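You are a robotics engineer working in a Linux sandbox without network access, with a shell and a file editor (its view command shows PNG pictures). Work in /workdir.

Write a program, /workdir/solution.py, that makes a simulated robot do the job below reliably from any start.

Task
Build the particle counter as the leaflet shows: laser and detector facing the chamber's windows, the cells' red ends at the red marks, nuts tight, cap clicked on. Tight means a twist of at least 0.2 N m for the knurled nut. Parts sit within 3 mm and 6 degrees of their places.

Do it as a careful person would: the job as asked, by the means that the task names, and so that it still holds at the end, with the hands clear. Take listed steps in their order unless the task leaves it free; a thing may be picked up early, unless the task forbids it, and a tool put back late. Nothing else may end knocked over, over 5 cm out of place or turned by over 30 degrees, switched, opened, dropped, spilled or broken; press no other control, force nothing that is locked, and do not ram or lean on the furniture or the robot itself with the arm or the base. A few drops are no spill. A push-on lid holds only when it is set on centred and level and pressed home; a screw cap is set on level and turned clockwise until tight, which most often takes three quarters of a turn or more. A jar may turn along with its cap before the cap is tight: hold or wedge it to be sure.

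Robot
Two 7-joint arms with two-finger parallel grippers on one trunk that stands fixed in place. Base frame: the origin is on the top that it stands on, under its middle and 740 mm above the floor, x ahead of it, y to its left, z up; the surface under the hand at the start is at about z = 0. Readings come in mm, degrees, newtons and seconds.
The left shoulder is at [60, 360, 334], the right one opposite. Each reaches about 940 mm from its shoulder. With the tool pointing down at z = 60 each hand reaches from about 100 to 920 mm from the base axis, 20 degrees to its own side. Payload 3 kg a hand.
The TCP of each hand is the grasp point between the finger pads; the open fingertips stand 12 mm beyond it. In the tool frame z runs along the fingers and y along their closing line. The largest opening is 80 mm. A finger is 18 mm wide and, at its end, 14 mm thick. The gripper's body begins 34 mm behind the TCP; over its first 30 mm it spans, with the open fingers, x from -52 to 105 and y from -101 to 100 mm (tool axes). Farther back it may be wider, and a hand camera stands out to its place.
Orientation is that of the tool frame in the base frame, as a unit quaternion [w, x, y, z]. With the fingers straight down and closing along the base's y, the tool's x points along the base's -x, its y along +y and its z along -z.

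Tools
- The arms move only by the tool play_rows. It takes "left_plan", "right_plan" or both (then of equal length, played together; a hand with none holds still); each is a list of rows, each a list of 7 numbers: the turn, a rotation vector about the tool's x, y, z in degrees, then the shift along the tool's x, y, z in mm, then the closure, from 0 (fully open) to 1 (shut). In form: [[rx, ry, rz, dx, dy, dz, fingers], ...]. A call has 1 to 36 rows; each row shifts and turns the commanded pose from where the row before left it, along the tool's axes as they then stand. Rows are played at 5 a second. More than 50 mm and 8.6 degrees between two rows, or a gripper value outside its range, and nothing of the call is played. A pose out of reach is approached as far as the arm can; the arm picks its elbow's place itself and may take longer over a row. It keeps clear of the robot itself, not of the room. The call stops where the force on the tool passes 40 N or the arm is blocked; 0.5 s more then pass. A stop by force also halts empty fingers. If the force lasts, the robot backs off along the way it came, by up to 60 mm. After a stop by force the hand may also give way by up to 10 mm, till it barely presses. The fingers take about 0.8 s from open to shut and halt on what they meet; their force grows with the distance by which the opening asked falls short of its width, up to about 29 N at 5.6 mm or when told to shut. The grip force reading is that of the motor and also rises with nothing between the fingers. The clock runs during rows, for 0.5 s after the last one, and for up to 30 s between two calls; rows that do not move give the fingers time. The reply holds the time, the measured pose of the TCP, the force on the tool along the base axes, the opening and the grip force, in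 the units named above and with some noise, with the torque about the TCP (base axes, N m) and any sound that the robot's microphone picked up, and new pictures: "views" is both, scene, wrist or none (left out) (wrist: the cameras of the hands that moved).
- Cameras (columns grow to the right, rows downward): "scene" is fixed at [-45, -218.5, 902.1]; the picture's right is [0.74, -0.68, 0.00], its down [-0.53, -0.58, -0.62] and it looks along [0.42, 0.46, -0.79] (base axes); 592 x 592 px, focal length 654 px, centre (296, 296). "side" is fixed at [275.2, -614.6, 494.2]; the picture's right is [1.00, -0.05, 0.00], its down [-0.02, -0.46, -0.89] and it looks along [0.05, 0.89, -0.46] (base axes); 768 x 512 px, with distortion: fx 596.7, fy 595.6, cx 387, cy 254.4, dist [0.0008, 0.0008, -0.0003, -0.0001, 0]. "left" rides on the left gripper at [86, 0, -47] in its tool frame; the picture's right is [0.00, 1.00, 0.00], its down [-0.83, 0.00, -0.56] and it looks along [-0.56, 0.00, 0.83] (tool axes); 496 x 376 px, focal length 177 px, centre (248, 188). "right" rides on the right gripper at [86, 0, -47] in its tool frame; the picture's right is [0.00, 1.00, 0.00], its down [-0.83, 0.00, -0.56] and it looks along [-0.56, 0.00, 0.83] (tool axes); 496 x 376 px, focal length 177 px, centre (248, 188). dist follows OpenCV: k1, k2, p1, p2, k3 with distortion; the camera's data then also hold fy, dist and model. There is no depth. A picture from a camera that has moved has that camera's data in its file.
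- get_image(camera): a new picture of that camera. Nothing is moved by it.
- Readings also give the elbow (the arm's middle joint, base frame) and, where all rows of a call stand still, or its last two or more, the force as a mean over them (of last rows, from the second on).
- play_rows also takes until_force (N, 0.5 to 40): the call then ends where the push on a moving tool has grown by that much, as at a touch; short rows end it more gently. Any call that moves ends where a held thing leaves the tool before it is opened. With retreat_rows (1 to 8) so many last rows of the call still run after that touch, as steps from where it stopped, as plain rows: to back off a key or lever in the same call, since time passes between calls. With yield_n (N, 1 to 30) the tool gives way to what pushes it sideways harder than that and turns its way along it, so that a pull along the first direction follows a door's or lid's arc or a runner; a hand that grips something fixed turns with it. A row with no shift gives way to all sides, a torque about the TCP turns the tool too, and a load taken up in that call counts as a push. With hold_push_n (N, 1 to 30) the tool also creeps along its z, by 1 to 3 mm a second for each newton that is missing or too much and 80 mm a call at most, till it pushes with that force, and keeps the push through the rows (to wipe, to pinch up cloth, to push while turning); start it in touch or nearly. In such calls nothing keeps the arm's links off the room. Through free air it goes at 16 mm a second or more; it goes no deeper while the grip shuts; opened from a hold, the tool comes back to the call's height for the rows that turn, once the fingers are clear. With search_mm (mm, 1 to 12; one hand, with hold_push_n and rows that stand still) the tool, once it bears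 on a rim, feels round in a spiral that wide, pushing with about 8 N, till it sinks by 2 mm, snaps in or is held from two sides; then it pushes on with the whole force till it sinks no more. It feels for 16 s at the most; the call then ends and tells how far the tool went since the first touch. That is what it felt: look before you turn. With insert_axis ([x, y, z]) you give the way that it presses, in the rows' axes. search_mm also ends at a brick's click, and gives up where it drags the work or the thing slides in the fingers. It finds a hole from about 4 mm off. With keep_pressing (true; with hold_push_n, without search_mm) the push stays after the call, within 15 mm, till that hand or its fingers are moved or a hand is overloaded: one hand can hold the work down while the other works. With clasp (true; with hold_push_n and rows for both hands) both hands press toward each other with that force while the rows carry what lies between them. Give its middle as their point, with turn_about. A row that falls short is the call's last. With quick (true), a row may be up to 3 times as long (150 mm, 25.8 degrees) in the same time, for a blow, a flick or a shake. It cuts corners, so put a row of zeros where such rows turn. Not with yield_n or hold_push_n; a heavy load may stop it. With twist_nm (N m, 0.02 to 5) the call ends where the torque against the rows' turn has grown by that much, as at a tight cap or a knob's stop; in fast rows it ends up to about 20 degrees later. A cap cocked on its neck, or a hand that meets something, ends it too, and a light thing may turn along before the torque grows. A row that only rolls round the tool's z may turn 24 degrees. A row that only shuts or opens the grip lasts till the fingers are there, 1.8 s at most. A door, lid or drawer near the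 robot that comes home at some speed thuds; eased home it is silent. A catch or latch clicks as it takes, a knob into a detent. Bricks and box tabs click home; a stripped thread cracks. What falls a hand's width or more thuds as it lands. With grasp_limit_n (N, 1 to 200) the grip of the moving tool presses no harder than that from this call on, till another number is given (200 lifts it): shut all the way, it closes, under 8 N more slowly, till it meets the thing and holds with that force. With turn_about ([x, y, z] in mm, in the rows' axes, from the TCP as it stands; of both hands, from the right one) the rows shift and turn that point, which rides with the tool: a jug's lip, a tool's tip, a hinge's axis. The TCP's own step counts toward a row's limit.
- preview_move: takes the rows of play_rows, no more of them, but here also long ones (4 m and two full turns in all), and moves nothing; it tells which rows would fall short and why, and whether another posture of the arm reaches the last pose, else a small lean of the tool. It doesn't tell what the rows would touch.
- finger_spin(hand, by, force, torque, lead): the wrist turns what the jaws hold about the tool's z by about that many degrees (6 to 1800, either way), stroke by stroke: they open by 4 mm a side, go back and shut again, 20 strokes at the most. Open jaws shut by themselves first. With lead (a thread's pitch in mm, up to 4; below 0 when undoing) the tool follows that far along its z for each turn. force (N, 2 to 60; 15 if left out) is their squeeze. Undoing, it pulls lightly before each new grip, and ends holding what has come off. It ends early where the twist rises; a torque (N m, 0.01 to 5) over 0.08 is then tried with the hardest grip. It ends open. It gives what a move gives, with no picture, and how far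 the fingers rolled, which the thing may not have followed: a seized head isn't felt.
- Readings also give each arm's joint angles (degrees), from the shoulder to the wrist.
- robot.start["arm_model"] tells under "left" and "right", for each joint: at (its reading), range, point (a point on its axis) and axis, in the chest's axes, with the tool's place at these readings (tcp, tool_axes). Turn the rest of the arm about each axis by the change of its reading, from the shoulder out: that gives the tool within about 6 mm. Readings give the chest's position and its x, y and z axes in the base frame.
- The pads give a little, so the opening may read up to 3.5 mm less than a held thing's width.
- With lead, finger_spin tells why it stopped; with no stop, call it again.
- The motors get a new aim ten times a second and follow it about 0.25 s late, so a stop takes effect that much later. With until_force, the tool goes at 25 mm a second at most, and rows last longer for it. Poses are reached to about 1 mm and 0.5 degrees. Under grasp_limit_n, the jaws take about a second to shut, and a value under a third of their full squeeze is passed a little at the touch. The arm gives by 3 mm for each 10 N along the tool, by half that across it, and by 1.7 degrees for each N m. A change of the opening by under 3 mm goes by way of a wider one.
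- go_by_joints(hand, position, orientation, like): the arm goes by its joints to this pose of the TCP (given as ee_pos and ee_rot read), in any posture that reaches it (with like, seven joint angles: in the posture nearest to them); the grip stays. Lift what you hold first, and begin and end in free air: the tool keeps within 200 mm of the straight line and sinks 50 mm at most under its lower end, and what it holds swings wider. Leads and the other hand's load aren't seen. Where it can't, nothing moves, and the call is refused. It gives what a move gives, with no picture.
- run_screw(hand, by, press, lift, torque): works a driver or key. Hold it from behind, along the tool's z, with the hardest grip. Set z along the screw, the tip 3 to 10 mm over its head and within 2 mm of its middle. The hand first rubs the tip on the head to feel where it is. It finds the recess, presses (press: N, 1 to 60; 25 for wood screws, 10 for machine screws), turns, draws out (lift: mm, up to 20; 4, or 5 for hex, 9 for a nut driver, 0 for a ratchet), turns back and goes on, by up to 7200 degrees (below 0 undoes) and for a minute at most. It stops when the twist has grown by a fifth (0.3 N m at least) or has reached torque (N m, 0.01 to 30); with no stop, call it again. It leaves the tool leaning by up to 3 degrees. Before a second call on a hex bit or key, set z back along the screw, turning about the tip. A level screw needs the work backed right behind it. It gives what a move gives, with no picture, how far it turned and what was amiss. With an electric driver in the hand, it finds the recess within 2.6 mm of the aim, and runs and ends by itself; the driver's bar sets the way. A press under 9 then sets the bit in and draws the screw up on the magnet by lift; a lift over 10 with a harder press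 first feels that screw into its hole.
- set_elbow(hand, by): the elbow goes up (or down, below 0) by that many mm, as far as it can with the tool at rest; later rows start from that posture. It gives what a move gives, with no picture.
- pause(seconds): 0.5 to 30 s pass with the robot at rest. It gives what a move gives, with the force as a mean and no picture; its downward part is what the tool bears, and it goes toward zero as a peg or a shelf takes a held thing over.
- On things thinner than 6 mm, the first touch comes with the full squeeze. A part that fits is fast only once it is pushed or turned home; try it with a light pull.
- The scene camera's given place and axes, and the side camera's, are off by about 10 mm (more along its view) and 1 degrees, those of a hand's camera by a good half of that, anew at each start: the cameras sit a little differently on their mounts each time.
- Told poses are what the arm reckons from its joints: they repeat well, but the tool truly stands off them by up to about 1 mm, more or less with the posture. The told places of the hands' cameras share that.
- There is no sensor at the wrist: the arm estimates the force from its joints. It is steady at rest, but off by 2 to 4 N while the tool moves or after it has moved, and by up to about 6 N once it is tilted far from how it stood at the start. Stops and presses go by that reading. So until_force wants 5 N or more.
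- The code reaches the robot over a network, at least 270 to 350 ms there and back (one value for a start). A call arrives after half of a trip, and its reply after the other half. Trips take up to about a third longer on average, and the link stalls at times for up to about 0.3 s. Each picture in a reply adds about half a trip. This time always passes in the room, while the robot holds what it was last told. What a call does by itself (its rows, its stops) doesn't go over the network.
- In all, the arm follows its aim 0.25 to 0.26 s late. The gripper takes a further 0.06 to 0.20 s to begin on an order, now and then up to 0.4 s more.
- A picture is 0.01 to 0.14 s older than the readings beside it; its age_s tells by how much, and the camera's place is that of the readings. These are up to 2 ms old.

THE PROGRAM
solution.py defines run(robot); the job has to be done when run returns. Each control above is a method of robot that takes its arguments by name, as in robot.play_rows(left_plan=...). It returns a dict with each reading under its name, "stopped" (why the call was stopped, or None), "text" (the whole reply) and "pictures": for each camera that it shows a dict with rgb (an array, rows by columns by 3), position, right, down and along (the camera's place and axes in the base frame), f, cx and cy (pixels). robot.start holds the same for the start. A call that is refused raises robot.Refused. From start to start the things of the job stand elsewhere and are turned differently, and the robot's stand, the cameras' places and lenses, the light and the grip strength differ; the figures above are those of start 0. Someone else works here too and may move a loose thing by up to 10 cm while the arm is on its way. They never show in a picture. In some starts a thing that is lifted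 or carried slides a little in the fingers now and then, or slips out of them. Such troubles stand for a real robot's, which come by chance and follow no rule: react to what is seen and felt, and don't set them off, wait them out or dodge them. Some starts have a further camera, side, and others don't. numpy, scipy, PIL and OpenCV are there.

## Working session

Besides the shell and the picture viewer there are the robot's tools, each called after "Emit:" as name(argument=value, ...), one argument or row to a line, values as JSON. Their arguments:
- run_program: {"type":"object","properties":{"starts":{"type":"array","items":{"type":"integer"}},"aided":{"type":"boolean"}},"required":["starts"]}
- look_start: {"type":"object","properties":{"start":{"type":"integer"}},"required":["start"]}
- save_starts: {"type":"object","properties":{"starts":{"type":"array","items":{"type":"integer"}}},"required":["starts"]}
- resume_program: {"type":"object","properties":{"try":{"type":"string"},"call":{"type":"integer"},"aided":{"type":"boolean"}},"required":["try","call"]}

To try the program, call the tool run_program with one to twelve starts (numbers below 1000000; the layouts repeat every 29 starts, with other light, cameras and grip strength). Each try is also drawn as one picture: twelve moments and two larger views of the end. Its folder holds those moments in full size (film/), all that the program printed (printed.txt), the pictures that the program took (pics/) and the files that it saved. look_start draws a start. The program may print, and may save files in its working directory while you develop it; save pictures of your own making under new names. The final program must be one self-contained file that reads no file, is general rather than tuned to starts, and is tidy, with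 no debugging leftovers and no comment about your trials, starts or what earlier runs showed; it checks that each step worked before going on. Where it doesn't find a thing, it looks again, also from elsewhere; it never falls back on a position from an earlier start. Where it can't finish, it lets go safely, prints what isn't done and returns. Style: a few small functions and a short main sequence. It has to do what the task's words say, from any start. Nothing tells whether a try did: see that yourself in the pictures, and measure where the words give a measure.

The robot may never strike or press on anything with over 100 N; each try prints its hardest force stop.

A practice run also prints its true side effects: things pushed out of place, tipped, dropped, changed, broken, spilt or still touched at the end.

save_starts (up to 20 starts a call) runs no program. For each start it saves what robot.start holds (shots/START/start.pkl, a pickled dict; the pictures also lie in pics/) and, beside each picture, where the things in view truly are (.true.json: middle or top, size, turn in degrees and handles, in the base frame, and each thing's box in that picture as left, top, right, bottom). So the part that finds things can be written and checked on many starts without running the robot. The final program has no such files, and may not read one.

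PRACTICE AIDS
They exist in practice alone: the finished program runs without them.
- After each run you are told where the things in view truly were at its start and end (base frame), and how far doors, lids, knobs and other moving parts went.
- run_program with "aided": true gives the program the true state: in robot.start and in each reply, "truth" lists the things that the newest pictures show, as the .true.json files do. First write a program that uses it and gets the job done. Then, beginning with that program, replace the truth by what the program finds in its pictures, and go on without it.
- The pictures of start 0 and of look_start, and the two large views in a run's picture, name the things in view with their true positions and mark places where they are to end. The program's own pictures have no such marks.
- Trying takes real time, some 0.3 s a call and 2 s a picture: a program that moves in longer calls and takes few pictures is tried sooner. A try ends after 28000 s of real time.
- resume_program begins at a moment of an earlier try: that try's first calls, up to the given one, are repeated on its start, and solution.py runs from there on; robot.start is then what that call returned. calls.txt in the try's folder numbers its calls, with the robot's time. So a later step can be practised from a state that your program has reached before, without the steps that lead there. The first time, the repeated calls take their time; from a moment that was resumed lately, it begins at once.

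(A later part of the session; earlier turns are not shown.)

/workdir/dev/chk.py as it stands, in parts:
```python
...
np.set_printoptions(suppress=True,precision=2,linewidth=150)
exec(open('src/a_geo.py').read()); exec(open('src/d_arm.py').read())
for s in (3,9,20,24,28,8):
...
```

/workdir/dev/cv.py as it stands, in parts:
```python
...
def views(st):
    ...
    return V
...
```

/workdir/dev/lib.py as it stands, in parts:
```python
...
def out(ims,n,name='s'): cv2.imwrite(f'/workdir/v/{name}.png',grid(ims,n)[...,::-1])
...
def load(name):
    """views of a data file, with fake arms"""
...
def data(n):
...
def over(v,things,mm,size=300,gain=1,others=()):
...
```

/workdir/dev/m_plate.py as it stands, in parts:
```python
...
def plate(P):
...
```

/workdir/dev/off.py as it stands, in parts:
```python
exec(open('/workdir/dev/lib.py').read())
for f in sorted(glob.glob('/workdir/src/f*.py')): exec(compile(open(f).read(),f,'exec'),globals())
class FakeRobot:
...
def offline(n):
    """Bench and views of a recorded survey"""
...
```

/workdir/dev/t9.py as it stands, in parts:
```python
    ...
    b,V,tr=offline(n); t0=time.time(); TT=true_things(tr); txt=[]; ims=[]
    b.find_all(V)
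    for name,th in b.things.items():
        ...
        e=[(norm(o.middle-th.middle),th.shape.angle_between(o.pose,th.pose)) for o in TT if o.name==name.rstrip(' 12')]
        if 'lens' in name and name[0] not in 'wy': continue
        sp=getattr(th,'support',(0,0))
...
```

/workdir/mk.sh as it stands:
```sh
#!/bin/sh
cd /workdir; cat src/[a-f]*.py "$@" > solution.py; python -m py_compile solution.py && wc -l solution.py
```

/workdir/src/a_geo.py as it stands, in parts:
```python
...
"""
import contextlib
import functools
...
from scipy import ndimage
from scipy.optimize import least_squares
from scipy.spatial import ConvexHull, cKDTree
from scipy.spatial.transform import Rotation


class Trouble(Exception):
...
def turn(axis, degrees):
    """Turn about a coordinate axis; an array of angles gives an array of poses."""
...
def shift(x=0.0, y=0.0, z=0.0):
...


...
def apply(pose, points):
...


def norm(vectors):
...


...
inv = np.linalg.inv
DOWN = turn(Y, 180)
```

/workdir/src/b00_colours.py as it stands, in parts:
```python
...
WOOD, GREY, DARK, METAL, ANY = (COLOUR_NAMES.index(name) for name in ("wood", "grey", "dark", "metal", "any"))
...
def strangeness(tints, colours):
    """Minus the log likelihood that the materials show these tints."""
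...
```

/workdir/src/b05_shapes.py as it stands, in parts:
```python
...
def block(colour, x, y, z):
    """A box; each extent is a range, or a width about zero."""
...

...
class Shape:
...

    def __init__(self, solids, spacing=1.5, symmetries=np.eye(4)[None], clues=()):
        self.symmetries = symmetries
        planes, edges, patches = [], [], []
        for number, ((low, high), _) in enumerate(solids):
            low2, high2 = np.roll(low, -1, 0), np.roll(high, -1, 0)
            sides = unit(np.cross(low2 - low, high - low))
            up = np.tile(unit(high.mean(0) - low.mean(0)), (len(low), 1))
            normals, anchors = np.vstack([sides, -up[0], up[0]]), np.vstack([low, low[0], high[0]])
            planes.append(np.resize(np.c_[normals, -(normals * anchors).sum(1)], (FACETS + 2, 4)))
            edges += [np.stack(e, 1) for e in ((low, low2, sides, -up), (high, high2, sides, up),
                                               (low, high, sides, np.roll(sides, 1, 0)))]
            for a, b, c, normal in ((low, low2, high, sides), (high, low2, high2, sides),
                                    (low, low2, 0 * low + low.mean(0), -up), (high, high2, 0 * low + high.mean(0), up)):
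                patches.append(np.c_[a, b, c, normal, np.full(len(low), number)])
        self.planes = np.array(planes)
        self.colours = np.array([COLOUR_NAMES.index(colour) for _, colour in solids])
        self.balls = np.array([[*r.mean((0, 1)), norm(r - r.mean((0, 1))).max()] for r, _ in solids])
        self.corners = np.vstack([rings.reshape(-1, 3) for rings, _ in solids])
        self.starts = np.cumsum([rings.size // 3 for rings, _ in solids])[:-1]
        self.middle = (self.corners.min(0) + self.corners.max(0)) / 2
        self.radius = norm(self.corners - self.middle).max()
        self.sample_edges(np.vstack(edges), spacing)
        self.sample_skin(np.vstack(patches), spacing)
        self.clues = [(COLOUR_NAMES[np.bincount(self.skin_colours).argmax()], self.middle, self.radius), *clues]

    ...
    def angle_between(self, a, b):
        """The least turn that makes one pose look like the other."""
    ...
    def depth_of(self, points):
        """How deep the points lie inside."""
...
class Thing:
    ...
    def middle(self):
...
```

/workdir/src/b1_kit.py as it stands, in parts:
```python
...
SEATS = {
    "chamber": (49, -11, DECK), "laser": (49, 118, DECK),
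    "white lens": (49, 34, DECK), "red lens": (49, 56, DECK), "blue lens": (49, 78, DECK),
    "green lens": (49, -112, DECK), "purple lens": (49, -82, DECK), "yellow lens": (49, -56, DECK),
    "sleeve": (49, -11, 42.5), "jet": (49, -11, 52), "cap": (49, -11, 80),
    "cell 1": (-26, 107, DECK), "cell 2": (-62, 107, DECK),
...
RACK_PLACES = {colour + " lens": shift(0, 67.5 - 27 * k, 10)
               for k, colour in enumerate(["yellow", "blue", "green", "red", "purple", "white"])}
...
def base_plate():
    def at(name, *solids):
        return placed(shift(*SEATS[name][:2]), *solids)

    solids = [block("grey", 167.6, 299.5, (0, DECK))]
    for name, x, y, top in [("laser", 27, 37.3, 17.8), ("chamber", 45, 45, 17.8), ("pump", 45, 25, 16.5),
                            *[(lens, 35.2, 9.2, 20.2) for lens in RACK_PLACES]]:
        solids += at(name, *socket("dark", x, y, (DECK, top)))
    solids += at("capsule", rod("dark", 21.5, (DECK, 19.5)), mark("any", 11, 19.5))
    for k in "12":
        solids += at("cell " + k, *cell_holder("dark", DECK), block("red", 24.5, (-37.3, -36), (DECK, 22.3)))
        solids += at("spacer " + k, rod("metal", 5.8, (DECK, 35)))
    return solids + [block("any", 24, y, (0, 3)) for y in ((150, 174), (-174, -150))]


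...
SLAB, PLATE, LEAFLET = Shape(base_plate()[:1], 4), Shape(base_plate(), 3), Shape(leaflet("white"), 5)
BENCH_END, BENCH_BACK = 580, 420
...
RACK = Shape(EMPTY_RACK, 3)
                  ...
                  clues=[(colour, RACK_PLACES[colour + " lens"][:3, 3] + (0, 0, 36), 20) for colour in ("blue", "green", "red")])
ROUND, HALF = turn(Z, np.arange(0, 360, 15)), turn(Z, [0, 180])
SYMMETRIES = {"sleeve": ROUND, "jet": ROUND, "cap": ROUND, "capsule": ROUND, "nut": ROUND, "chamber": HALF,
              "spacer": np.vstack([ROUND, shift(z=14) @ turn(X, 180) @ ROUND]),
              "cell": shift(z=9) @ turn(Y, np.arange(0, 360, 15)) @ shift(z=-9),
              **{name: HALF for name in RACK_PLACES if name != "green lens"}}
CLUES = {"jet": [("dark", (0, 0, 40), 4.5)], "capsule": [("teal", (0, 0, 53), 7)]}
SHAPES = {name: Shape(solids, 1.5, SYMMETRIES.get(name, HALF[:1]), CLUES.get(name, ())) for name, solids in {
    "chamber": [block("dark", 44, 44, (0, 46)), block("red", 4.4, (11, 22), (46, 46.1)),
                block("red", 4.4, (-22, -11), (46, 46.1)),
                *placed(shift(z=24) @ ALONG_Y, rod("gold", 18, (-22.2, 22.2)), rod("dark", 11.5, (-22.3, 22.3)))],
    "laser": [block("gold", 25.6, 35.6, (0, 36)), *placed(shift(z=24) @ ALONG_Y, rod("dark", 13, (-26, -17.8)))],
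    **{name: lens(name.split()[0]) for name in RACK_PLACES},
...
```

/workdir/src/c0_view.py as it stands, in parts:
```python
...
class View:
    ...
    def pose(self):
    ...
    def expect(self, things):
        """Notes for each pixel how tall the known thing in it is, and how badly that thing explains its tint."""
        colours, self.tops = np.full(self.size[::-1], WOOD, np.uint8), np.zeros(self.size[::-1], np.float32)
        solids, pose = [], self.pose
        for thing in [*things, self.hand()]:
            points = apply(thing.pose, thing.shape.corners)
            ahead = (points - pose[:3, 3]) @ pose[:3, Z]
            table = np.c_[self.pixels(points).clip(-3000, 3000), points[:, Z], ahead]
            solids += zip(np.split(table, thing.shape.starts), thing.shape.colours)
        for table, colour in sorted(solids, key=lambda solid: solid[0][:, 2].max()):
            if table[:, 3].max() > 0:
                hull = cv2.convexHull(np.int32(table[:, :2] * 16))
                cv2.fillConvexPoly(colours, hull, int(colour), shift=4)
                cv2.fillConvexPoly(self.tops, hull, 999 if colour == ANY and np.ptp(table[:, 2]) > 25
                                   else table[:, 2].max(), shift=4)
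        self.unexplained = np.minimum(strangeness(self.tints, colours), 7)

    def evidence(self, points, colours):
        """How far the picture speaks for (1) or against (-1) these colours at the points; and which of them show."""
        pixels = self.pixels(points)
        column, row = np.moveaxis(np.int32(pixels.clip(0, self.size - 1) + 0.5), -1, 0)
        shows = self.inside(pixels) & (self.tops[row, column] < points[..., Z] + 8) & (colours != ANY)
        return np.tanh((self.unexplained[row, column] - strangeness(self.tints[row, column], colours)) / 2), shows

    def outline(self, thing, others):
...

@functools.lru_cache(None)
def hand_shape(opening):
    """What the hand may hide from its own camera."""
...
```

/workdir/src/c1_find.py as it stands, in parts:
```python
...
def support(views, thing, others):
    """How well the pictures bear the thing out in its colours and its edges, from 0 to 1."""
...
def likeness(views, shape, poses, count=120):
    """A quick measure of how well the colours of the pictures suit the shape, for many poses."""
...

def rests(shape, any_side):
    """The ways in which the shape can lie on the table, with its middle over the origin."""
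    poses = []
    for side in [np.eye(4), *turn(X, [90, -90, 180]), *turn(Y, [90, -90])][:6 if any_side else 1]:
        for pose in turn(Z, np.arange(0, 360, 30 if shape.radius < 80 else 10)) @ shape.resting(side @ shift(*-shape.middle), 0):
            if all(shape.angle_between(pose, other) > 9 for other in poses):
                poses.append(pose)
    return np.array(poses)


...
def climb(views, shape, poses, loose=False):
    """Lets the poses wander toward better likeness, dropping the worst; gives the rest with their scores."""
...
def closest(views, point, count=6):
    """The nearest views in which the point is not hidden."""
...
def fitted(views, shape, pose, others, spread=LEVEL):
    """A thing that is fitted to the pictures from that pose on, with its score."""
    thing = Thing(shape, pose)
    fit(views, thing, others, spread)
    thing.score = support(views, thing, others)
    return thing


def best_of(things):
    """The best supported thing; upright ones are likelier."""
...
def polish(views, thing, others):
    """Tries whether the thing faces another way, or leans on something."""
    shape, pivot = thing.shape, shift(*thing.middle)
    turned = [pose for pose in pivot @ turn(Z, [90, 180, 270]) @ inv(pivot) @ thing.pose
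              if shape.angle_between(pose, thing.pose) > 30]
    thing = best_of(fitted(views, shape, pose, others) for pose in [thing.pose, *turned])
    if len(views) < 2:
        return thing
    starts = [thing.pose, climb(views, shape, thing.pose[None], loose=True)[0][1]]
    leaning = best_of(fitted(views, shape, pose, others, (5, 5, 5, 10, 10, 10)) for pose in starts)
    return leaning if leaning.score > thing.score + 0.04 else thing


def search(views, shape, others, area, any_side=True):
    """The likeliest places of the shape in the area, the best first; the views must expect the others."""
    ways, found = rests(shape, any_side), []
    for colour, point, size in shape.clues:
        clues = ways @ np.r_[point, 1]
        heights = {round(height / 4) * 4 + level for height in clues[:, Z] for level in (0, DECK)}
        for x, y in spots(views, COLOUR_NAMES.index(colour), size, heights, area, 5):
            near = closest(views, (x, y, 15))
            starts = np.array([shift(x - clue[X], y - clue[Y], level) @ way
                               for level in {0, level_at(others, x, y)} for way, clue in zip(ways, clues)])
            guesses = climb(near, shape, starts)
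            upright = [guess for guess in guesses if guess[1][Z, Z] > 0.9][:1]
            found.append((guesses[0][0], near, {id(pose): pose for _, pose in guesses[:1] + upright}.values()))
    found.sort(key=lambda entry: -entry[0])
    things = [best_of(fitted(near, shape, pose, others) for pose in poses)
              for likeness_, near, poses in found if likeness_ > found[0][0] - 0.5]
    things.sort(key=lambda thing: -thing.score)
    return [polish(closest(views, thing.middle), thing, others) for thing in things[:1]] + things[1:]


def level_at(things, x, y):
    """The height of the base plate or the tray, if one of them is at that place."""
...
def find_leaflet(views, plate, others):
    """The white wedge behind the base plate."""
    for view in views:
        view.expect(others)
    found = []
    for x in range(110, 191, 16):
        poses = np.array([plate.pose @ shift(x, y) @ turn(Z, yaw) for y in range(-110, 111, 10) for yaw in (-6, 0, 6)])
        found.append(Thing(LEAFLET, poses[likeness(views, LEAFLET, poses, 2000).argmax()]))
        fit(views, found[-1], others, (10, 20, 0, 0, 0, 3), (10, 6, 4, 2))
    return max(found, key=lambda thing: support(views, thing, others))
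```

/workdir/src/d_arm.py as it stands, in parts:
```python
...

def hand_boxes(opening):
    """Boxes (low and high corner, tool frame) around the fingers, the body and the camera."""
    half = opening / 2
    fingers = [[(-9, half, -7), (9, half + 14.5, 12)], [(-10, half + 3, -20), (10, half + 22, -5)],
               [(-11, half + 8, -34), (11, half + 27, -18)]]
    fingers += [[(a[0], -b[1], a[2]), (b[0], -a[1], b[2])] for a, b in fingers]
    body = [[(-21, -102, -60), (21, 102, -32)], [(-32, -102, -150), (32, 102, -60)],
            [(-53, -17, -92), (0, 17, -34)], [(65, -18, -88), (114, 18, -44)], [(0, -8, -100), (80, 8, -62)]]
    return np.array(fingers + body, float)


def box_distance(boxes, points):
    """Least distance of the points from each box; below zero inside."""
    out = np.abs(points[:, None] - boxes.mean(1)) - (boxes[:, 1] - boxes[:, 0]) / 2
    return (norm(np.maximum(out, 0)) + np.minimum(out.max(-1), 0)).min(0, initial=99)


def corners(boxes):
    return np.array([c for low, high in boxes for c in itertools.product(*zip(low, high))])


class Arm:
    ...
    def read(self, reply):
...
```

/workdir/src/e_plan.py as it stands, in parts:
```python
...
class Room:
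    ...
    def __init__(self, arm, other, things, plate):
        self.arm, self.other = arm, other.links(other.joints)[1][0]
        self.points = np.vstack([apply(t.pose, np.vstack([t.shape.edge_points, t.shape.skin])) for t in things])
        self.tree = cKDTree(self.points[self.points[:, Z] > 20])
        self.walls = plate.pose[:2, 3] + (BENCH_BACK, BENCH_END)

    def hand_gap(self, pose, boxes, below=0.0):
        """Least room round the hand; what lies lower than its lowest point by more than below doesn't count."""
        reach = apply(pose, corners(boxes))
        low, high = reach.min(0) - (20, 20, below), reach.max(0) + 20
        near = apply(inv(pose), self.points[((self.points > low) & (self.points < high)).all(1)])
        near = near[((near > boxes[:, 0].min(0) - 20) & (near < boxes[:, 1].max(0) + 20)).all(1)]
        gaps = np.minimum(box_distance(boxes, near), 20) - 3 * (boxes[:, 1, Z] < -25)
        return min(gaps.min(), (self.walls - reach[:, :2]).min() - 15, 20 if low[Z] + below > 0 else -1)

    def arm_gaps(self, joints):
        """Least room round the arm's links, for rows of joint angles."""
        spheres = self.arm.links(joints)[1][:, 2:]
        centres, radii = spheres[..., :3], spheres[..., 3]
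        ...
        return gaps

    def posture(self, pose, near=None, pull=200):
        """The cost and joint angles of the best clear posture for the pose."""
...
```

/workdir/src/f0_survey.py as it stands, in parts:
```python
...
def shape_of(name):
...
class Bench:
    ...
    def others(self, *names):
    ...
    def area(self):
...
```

```bash
cd /workdir; python - <<'E'
s=open('src/c1_find.py').read()
s=s.replace('''    ways, found = rests(shape, any_side), []
    for colour, point, size in shape.clues:
        clues = ways @ np.r_[point, 1]
''','''    found = []
    for number, (colour, point, size) in enumerate(shape.clues):
        ways = rests(shape, any_side and not number)
        clues = ways @ np.r_[point, 1]
''').replace("size, heights, area, 5):","size, heights, area, 4):").replace("def rests(shape, any_side):","@functools.lru_cache(None)\ndef rests(shape, any_side):")
open('src/c1_find.py','w').write(s)
s=open('src/b1_kit.py').read()
s=s.replace('("dark", (0, 0, 40), 4.5)','("dark", (0, 0, 40), 7)')
open('src/b1_kit.py','w').write(s)

s=open('src/d_arm.py').read()
a=s.index('def hand_boxes'); b=s.index('def box_distance')
s=s[:a]+'''def hand_boxes(opening, closing_to=80):
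    """Boxes (low and high corner, tool frame) around the fingers on their way, the body and the camera."""
    inner, outer = min(opening, closing_to) / 2, opening / 2
    fingers = [[(-9, inner, -7), (9, outer + 14.5, 12)], [(-10, inner + 3, -20), (10, outer + 22, -5)],
               [(-11, inner + 8, -34), (11, outer + 27, -18)]]
    fingers += [[(a[0], -b[1], a[2]), (b[0], -a[1], b[2])] for a, b in fingers]
    body = [[(-21, -102, -60), (21, 102, -32)], [(-32, -102, -150), (32, 102, -60)],
            [(-53, -17, -92), (0, 17, -34)], [(65, -18, -88), (114, 18, -44)], [(0, -8, -100), (80, 8, -62)]]
    return np.array(fingers + body, float)


'''+s[b:]
s=s.replace('''    return np.array([c for low, high in boxes for c in itertools.product(*zip(low, high))])''','''    return np.where(np.array(list(itertools.product((0, 1), repeat=3))), boxes[:, None, 0], boxes[:, None, 1]).reshape(-1, 3)''')
open('src/d_arm.py','w').write(s)
E
python dev/t9.py E1 & python dev/t9.py E10; wait; cat > dev/t12.py <<'E'
exec(open('/workdir/dev/off.py').read())
V,T0,tr=data('C9')
print([v.name for v in V])
E
python dev/t12.py
```

```text
E1 46s boar 55(14) | cham 43(12) | pump 60(21) | nut  59(0) | nut  60(0) | rack 54(17) | yell 0(0) | whit 0(0) | lase 53(2) | slee 59(0) | stan 60(22) T1 | tray 49(0) | cell 71(0) | cell 71(0) e261.8 114 | caps 60(0) | spac 66(0) | spac 68(0) | cap 69(0) | jet 0(25) e359.6 4
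E10 48s boar 56(13) | cham 44(13) e3.5 0 | pump 60(15) | nut  61(0) | nut  52(0) | rack 56(5) | yell 0(0) e1.9 1 | whit 0(0) e2.0 1 | lase 48(0) e2.2 0 | slee 44(30) | stan 70(36) T2 | tray 42(0) | cell 63(0) | cell 72(0) T12 e195.2 28 | caps 52(0) T1 e2.5 5 | spac 62(0) | spac 56(38) | cap 68(0) | jet 42(27)
['plate_0_70', 'plate_90_60', 'plate_-90_60', 'plate_170_75', 'plate_45_45', 'plate_-45_85', 'rack_-135_28', 'rack_-60_40', 'rack_100_28', 'cap_100_28', 'cap_0_85', 'sleeve_-60_40', 'sleeve_15_55', 'stand_-135_28', 'stand_-60_40', 'stand_15_55', 'pA_100_40', 'pA_0_85', 'pB_-60_40', 'pB_0_85', 'pC_-135_28', 'pC_-60_28', 'pC_15_40', 'pC_100_28', 'pC_0_85', 'pD_-135_28', 'pD_-60_40', 'pD_15_40', 'pD_100_40', 'pE_15_28', 'pE_0_85', 'plate_0_70', 'plate_90_60', 'plate_-90_60', 'plate_170_75', 'plate_45_45', 'plate_-45_85', 'laser_135_28', 'laser_60_55', 'laser_0_85', 'spacer_135_40', 'spacer_-100_28', 'spacer_0_85', 'pump_60_28', 'pump_-90_85']
```

```bash
cd /workdir; cat >> dev/off.py <<'E'
def with_things(n):
    b,V,tr=offline(n)
    for k,p in pickle.load(open(f'/workdir/dev/{n}_things.pkl','rb')).items():
        if k not in b.things: b.things[k]=Thing(RACK if k=='rack' else shape_of(k),p)
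    return b,V,tr
E
cat > dev/t11.py <<'E'
exec(open('/workdir/dev/off.py').read())
b,V,tr=with_things('E1'); sh=SHAPES['jet']; O=b.others('jet')
for v in V: v.expect(O)
t=fitted(closest(V,(367,132,15)),sh,shift(367,132,8),O); print(t.score,t.support,likeness(closest(V,(367,132,15)),sh,t.pose[None]))
_f=fitted; ims=[]
def fitted(views,*a):
    t=_f(views,*a); print(len(views),t.middle.round(),t.pose[2,2].round(1),np.round(t.support,2),likeness(views,sh,t.pose[None]))
    if views: ims.append(over(views[0],[t],70,160))
    return t
search(V,sh,O,b.area()); out(ims,8)
E
rm v/s.png; python dev/t11.py
```

```text
0.15500796039582493 (np.float64(-0.19487171954499902), np.float64(0.3049563946561781)) [-0.2]
6 [370. 406.   8.] -0.0 [0.52 0.13] [0.56]
6 [374.  91.   8.] 0.0 [0.43 0.12] [0.51]
3 [19. 42. 20.] 1.0 [0.55 0.34] [0.32]
6 [276. -58.   8.] 0.0 [0.13 0.16] [0.17]
2 [  1. -43.  20.] 1.0 [0.15 0.29] [0.02]
6 [325. 249.  20.] -1.0 [0.08 0.13] [0.09]
6 [325. 246.  20.] 1.0 [0.09 0.17] [0.12]
0 [19. 42. 20.] 1.0 [0. 0.] [0.]
```

View /workdir/v/s.png

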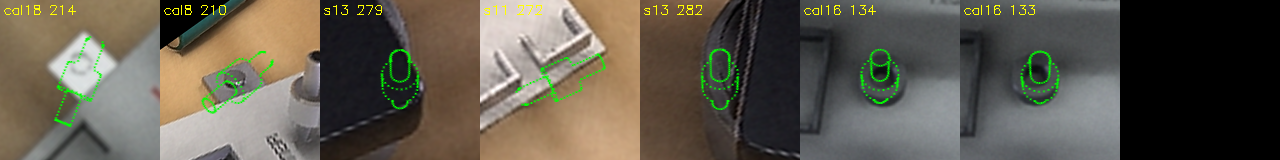

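```bash
cd /workdir; python - <<'E'
s=open('src/c1_find.py').read()
a=s.index("            guesses = climb(near, shape, starts)"); b=s.index("    things.sort(key=lambda thing: -thing.score)")
s=s[:a]+'''            guesses = [pose for _, pose in climb(near, shape, starts)]
            poses = guesses[:1] + [pose for pose in guesses[1:] if pose[Z, Z] > 0.9 > guesses[0][Z, Z]][:1]
            things.append(best_of(fitted(near, shape, pose, others) for pose in poses + [*starts[-1:]] * (len(ways) == 1)))
'''+s[b:]
s=s.replace("    found = []\n    for number, (colour, point, size)","    things = []\n    for number, (colour, point, size)")
s=s.replace("for level in {0, level_at(others, x, y)} for way","for level in sorted({0, level_at(others, x, y)}) for way")
s=s.replace("    thing.score = support(views, thing, others)\n","    thing.score = support(views, thing, others) - 0.02 * np.clip(overlap(thing, others) - 1, 0, 12)\n")
s=s.replace("def fitted(",'''def overlap(thing, others):
    """How deep the thing reaches into the others."""
    points = apply(thing.pose, thing.shape.skin[:60])
    return max([other.shape.depth_of(apply(inv(other.pose), points)).max() for other in others
                if norm(other.middle - thing.middle) < other.shape.radius + thing.shape.radius], default=-99)


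def fitted(''')
open('src/c1_find.py','w').write(s)
s=open('src/c0_view.py').read()
s=s.replace('''        return np.tanh((self.unexplained[row, column] - strangeness(self.tints[row, column], colours)) / 2), shows
''','''        evidence = np.tanh((self.unexplained[row, column] - strangeness(self.tints[row, column], colours)) / 2)
        return np.where((colours == METAL) & (self.colours[row, column] == GREY), evidence.clip(0, 1), evidence), shows
''').replace("colours, self.tops = np.full","self.colours, self.tops = np.full").replace("cv2.fillConvexPoly(colours,","cv2.fillConvexPoly(self.colours,").replace("strangeness(self.tints, colours), 7)","strangeness(self.tints, self.colours), 7)")
open('src/c0_view.py','w').write(s)
s=open('src/b1_kit.py').read()
s=s.replace('block("any", 24, y, (0, 3))','block("metal", 24, y, (0, 3))')
open('src/b1_kit.py','w').write(s)
s=open('dev/t9.py').read()
s=s.replace("        if 'lens' in name and name[0] not in 'wy': continue","        if 'lens' in name: continue")
open('dev/t9.py','w').write(s)
E
(python dev/t9.py E8 E10 E28 E3 & python dev/t9.py E1 E17 E13; wait)
```

```text
E1 57s boar 55(14) | cham 43(12) | pump 60(21) | nut  59(0) | nut  60(10) | rack 54(17) | lase 53(2) | slee 59(-2) | stan 60(22) T1 | tray 49(-0) | cell 71(0) | cell 71(54) e261.8 114 | caps 61(-1) e0.9 4 | spac 66(0) | spac 67(30) | cap 69(0) | jet 26(23)
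E17 55s boar 60(16) | cham 62(10) | pump 62(21) | nut  59(0) | nut  60(5) | rack 56(17) | lase 65(5) | slee 58(6) e0.7 6 | stan 77(29) T4 | tray 54(-5) T1 | cell 80(0) | cell 79(51) | caps 54(2) e0.4 6 | spac 71(0) e0.6 6 | spac 65(18) | cap 83(-9) | jet 48(27) e0.6 6
E13 47s boar 57(14) | cham 55(10) | pump 60(17) | nut  53(0) | nut  46(44) | rack 55(16) | lase 55(1) | slee 46(5) e0.6 7 | stan 63(27) T2 | tray 41(-9) | cell 71(0) | cell 59(50) | caps 62(-0) | spac 62(0) T5 e1.2 5 | spac 53(11) | cap 65(-2) | jet 43(23) T90
E8 56s boar 52(14) | cham 50(8) | pump 64(22) | nut  57(0) | nut  61(8) | rack 59(28) | lase 65(12) T1 | slee 56(3) | stan 63(24) T2 | tray 47(0) | cell 69(0) | cell 65(50) | caps 61(23) T90 | spac 64(0) e0.6 6 | spac 58(8) | cap 59(-0) | jet 42(16) e0.2 5
E10 55s boar 57(13) | cham 44(13) e3.5 0 | pump 60(22) | nut  61(0) | nut  53(15) | rack 56(1) | lase 48(0) e2.2 0 | slee 43(9) e0.9 5 | stan 70(36) T2 | tray 42(5) | cell 63(0) | cell 72(-15) T12 e195.2 28 | caps 52(3) T1 e2.5 4 | spac 62(0) | spac 58(20) e0.9 7 | cap 69(14) | jet 44(20)
E28 48s boar 55(15) | cham 47(11) | pump 60(21) | nut  58(0) | nut  53(3) | rack 54(19) | lase 63(-4) | slee 34(4) | stan 71(26) T2 | tray 54(0) T1 | cell 72(0) | cell 71(46) | caps 61(1) T19 | spac 65(0) T4 e0.9 8 | spac 58(-3) T6 e1.0 8 | cap 78(5) | jet 38(19)
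E3 46s boar 60(13) | cham 53(9) | pump 63(20) | nut  58(0) | nut  55(9) | rack 58(16) | lase 58(-0) | slee 59(4) | stan 55(24) | tray 50(-10) T2 | cell 74(0) | cell 70(47) | caps 50(-4) e1.6 4 | spac 61(0) e0.0 4 | spac 61(16) e0.3 7 | cap 78(-3) | jet 38(23) e0.9 5
```

```bash
cd /workdir; python - <<'E'
s=open('src/c1_find.py').read()
s=s.replace("    return leaning if leaning.score > thing.score + 0.04 else thing","""    differs = abs(leaning.middle[Z] - thing.middle[Z]) > 2 or norm(leaning.pose[Z, :3] - thing.pose[Z, :3]) > 0.12
    return leaning if differs and leaning.score > thing.score + 0.04 else thing""")
open('src/c1_find.py','w').write(s)

s=open('src/e_plan.py').read()
a=s.index("        self.walls = plate.pose"); b=s.index("    def arm_gaps")
s=s[:a]+'''        self.walls = plate.pose[:2, 3] + (BENCH_BACK, BENCH_END)
        self.slabs = [thing.shape.planes[0] @ inv(thing.pose) for thing in things if thing.shape in (PLATE, LEAFLET)]

    def hand_gap(self, pose, boxes, below=0.0):
        """Least room round the hand; what lies lower than its lowest point by more than below doesn't count."""
        reach = apply(pose, corners(boxes))
        low, high = reach.min(0) - (20, 20, below), reach.max(0) + 20
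        near = apply(inv(pose), self.points[((self.points > low) & (self.points < high)).all(1)])
        near = near[((near > boxes[:, 0].min(0) - 20) & (near < boxes[:, 1].max(0) + 20)).all(1)]
        gaps = np.minimum(box_distance(boxes, near), 20) - 2 * (boxes[:, 1, Z] < -25)
        sunk = low[Z] + below < 0 or any((reach @ slab[:, :3].T + slab[:, 3]).max(1).min() < 0 for slab in self.slabs)
        return min(gaps.min(), (self.walls - reach[:, :2]).min() - 15, -1 if sunk else 20)

'''+s[b:]
open('src/e_plan.py','w').write(s)
E
cat > src/f0_grip.py <<'E'
# ---------------------------------------------------------------- grips
# Faces that the pads can hold: turn of the closing line from the part's y, width, middle along that line,
# and the extent of the faces across it and upward.

FACES = {
    "chamber": [(yaw, 44, 0, (-14, 14), (24, 46)) for yaw in (0, 90)],
    "laser": [(90, 25.6, 0, (-14, 14), (15, 36)), (0, 43.8, -4.1, (-5, 5), (19, 29))],
    **{name: [(90, 34, 0, (-4, 4), (22, 42))] for name in RACK_PLACES},
    "sleeve": [(0, 26, 0, (0, 0), (11.5, 22.8))], "jet": [(0, 15.6, 0, (0, 0), (13.5, 25.3))],
    "cap": [(0, 13.8, 0, (0, 0), (0, 14))], "cell": [(90, 17.8, 0, (-9, 9), (9, 9))],
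    "spacer": [(0, 14.8, 0, (0, 0), (0, 14))], "capsule": [(0, 24.3, 0, (0, 0), (22, 43))],
    "pump": [(90, 43.7, 0, (-10, 10), (10, 25.8)), (0, 23.7, 0, (-12, 12), (10, 25.8))],
    "board": [(0, 33.8, 0, (-1.7, 19.7), (1.5, 11.8))], "nut": [(0, 26.7, 0, (0, 0), (6, 14.1))],
}
LIFT = 50

Grip = collections.namedtuple("Grip", "cost pose width")
Stop = collections.namedtuple("Stop", "cost pose opening joints")
Plan = collections.namedtuple("Plan", "cost arm grip start end")


@functools.lru_cache(None)
def grips(kind):
    """The ways to hold a part, as tool poses in its frame, the best first."""
    shape, found = SHAPES[kind], []
    for yaw, width, middle, across, upward in FACES[kind]:
        face = np.array([(u, 0, z) for u in np.linspace(*across, 7) for z in np.linspace(*upward, 9)])
        boxes, options = hand_boxes(width + 3), []
        for tilt, aside, rise in itertools.product(range(-60, 61, 15), (0, -3, 3, -6, 6), np.arange(0, 18, 1.5)):
            pose = shift(np.mean(across) + aside, 0, np.mean(upward) + rise) @ turn(Y, tilt) @ DOWN
            u, _, z = apply(inv(pose), face).T
            held = (ndtr(8.5 - np.abs(u)) * ndtr(9 - np.abs(z - 2.5))).mean()
            options.append((held, (tilt / 25) ** 2 + (aside / 8) ** 2, turn(Z, yaw) @ shift(y=middle) @ pose))
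        most = max(option[0] for option in options)
        found += [Grip(cost + 5 * (1 - held / most) ** 2, pose @ turn(Z, flip), width) for held, cost, pose in options
                  for flip in ([0] if shape.angle_between(*HALF) < 1 else [0, 180]) if held > 0.4 * most
                  and box_distance(boxes, apply(inv(pose @ turn(Z, flip)), shape.points)).min() > 0.8]
    return sorted(found, key=lambda grip: grip.cost)


def variants(shape, pose):
    """The poses that look like this one; a round part is first rolled about its axis till its x is level."""
    rolled = pose @ shape.rolls
    return rolled[np.argmin(np.abs(rolled[:, Z, X]) - 0.02 * rolled[:, X, X])] @ shape.symmetries


def best_stop(room, poses, width, margins, limit):
    """The cheapest of the tool poses at which the hand can come down, work its fingers and rise again."""
    best = Stop(limit, None, None, None)
    poses = poses[(poses[:, Z, Z] < -0.45) & (np.abs(poses[:, Z, Y]) < 0.3)]
    options = []
    for pose in poses:
        for number, margin in enumerate(margins):
            room_left = room.hand_gap(shift(z=-1.2) @ pose, hand_boxes(width + margin, width))
            if room_left > 0.3:
                cost = 0.4 * number + max(1 - room_left / 9, 0) ** 2 * 4 + (1 + pose[Z, Z]) * 2 + 9 * pose[Z, Y] ** 2
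                options.append((cost, pose, width + margin))
    for cost, pose, opening in sorted(options, key=lambda option: option[0]):
        if cost < best.cost:
            strain, joints = room.posture(shift(z=LIFT) @ pose, room.arm.joints)
            if cost + strain < best.cost:
                cost += max(strain, room.posture(pose, joints, 12)[0] - 0.5)
                if cost < best.cost and all(room.hand_gap(shift(z=z) @ pose, hand_boxes(opening)) > 0.3 for z in (25, LIFT)):
                    best = Stop(cost, pose, opening, joints)
    return best


def best_plan(rooms, kind, start, goals, limit=30):
    """The arm, the grip and the tool poses that bring a part from its start to one of the goals."""
    starts, ends = variants(SHAPES[kind], start), np.vstack([variants(SHAPES[kind], goal) for goal in goals])
    best = Plan(limit, None, None, None, None)
    for grip, room in itertools.product(grips(kind), rooms):
        if grip.cost + 0.3 > best.cost * (0.5 if best.arm else 1):
            break
        end = best_stop(room, ends @ grip.pose, grip.width, (12, 5), best.cost - grip.cost)
        if end.pose is not None:
            begin = best_stop(room, starts @ grip.pose, grip.width, (20, 11, 5), best.cost - grip.cost - end.cost)
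            if begin.pose is not None:
                best = Plan(grip.cost + begin.cost + end.cost, room.arm, grip, begin, end)
    return best if best.arm else None


E
git init -q . 2>/dev/null; git mv -k src/f0_survey.py src/g0_survey.py 2>/dev/null || true; [ -f src/f0_survey.py ] && mv src/f0_survey.py src/g0_survey.py
printf 'runs\nshots\npics\nv\n*.pkl\nstart0\n__pycache__\n' > .gitignore
sed -i 's/src\/\[a-f\]/src\/[a-k]/' mk.sh; sed -i "s#/workdir/src/f\*.py#/workdir/src/[f-k]*.py#" dev/off.py
python - <<'E'
s=open('/workdir/src/a_geo.py').read()
s=s.replace("import contextlib","import collections\nimport contextlib").replace("from scipy.optimize import least_squares\n","").replace("from scipy.spatial import ConvexHull, cKDTree","from scipy.spatial import cKDTree").replace("from scipy.spatial.transform import Rotation\n","from scipy.spatial.transform import Rotation\nfrom scipy.special import ndtr\n")
open('/workdir/src/a_geo.py','w').write(s)
s=open('/workdir/src/b05_shapes.py').read()
s=s.replace("symmetries=np.eye(4)[None], clues=()):\n        self.symmetries = symmetries\n","symmetries=np.eye(4)[None], clues=()):\n        self.symmetries = symmetries[::15] if len(symmetries) > 2 else symmetries\n        self.rolls = symmetries[:360] if len(symmetries) > 2 else symmetries[:1]\n")
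s=s.replace("        self.clues = [","        self.points = np.vstack([self.edge_points, self.skin])\n        self.clues = [")
open('/workdir/src/b05_shapes.py','w').write(s)
s=open('/workdir/src/b1_kit.py').read()
s=s.replace("turn(Z, np.arange(0, 360, 15)), turn","turn(Z, np.arange(360)), turn").replace("turn(Y, np.arange(0, 360, 15))","turn(Y, np.arange(360))")
open('/workdir/src/b1_kit.py','w').write(s)
s=open('/workdir/src/e_plan.py').read()
s=s.replace("np.vstack([apply(t.pose, np.vstack([t.shape.edge_points, t.shape.skin])) for t in things])","np.vstack([apply(thing.pose, thing.shape.points) for thing in things])")
open('/workdir/src/e_plan.py','w').write(s)
E
cat > dev/t13.py <<'E'
exec(open('/workdir/dev/off.py').read())
for n in sys.argv[1:]:
    b,V,tr=with_things(n); o=[]; t0=time.time()
    for name,seat in SEATS.items():
        t=time.time(); goal=b.plate.pose@shift(*seat); kind=name.rstrip(' 12')
        p=best_plan([b.room(a,name) for a in b.arms],kind,b.things[name].pose,[goal])
        if p: o.append(f'{name[:4]} {p.arm.side[0]} {p.grip.cost:.1f}+{p.start.cost:.1f}+{p.end.cost:.1f} t{np.degrees(np.arccos(-p.grip.pose[2,2].clip(-1,1))):.0f} z{p.grip.pose[2,3]:.0f} m{p.start.opening-p.grip.width:.0f}/{p.end.opening-p.grip.width:.0f}'+(' %.0fs'%(time.time()-t) if time.time()-t>3 else ''))
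        else: o.append(f'{name} NONE %.0fs'%(time.time()-t))
        b.things[name].pose=goal
    print(n,'%.0fs'%(time.time()-t0),' | '.join(o))
E
sed -i 's/^    b.find_all(V)/    b.find_all(V); pickle.dump({k:t.pose for k,t in b.things.items()},open(f"\/workdir\/dev\/{n}_things.pkl","wb"))/' dev/t9.py
python dev/t9.py E1 >/dev/null & python dev/t13.py E3 E17; wait
```

```text
Still running in the background as job /tmp/bash_jobs.1000/fe7959004789 (pid 3413).
```

```bash
cat /tmp/bash_jobs.1000/fe7959004789/std*; kill -- -$(cat /tmp/bash_jobs.1000/fe7959004789/pid); cd /workdir; cat > dev/t11.py <<'E'
exec(open('/workdir/dev/off.py').read())
b,V,tr=with_things('E3')
for k in FACES:
    t=time.time(); G=grips(k); print(k,len(G),'%.1fs'%(time.time()-t),G[0].cost.round(2),G[0].pose[:3,3])
r=b.room(b.arms[0],'chamber'); P=b.things['chamber'].pose@grips('chamber')[0].pose; B=hand_boxes(60,44)
for f in (lambda:r.hand_gap(P,B),lambda:r.posture(P),lambda:hand_boxes(60,44),lambda:b.room(b.arms[0])):
    t=time.time(); [f() for _ in range(20)]; print((time.time()-t)*50,'ms')
print(len(r.points))
E
timeout 200 python dev/t11.py
```

```text
chamber 974 1.9s 0.05 [ 0.  0. 35.]
laser 1652 1.9s 0.0 [ 0.  -4.1 27. ]
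yellow lens 417 0.4s 0.02 [ 0.   0.  33.5]
blue lens 417 0.4s 0.02 [ 0.   0.  33.5]
green lens 834 0.8s 0.02 [ 0.   0.  33.5]
red lens 417 0.4s 0.02 [ 0.   0.  33.5]
purple lens 417 0.4s 0.02 [ 0.   0.  33.5]
white lens 417 0.4s 0.02 [ 0.   0.  33.5]
sleeve 373 0.4s 0.0 [ 0.    0.   20.15]
jet 373 0.4s 0.0 [ 0.   0.  22.4]
cap 381 0.2s 0.0 [ 0.  0. 10.]
cell 608 1.2s 0.16 [ 0.  0. 12.]
spacer 381 0.2s 0.0 [ 0.  0. 10.]
capsule 424 0.8s 0.14 [ 0.   0.  35.5]
pump 1506 2.7s 0.0 [ 0.   0.  20.9]
board 60 1.7s 0.59 [ 9.    0.   15.65]
nut 369 0.3s 0.0 [ 0.    0.   13.05]
2.0012974739074707 ms
5.016446113586426 ms
0.010967254638671875 ms
9.383893013000488 ms
50571
```

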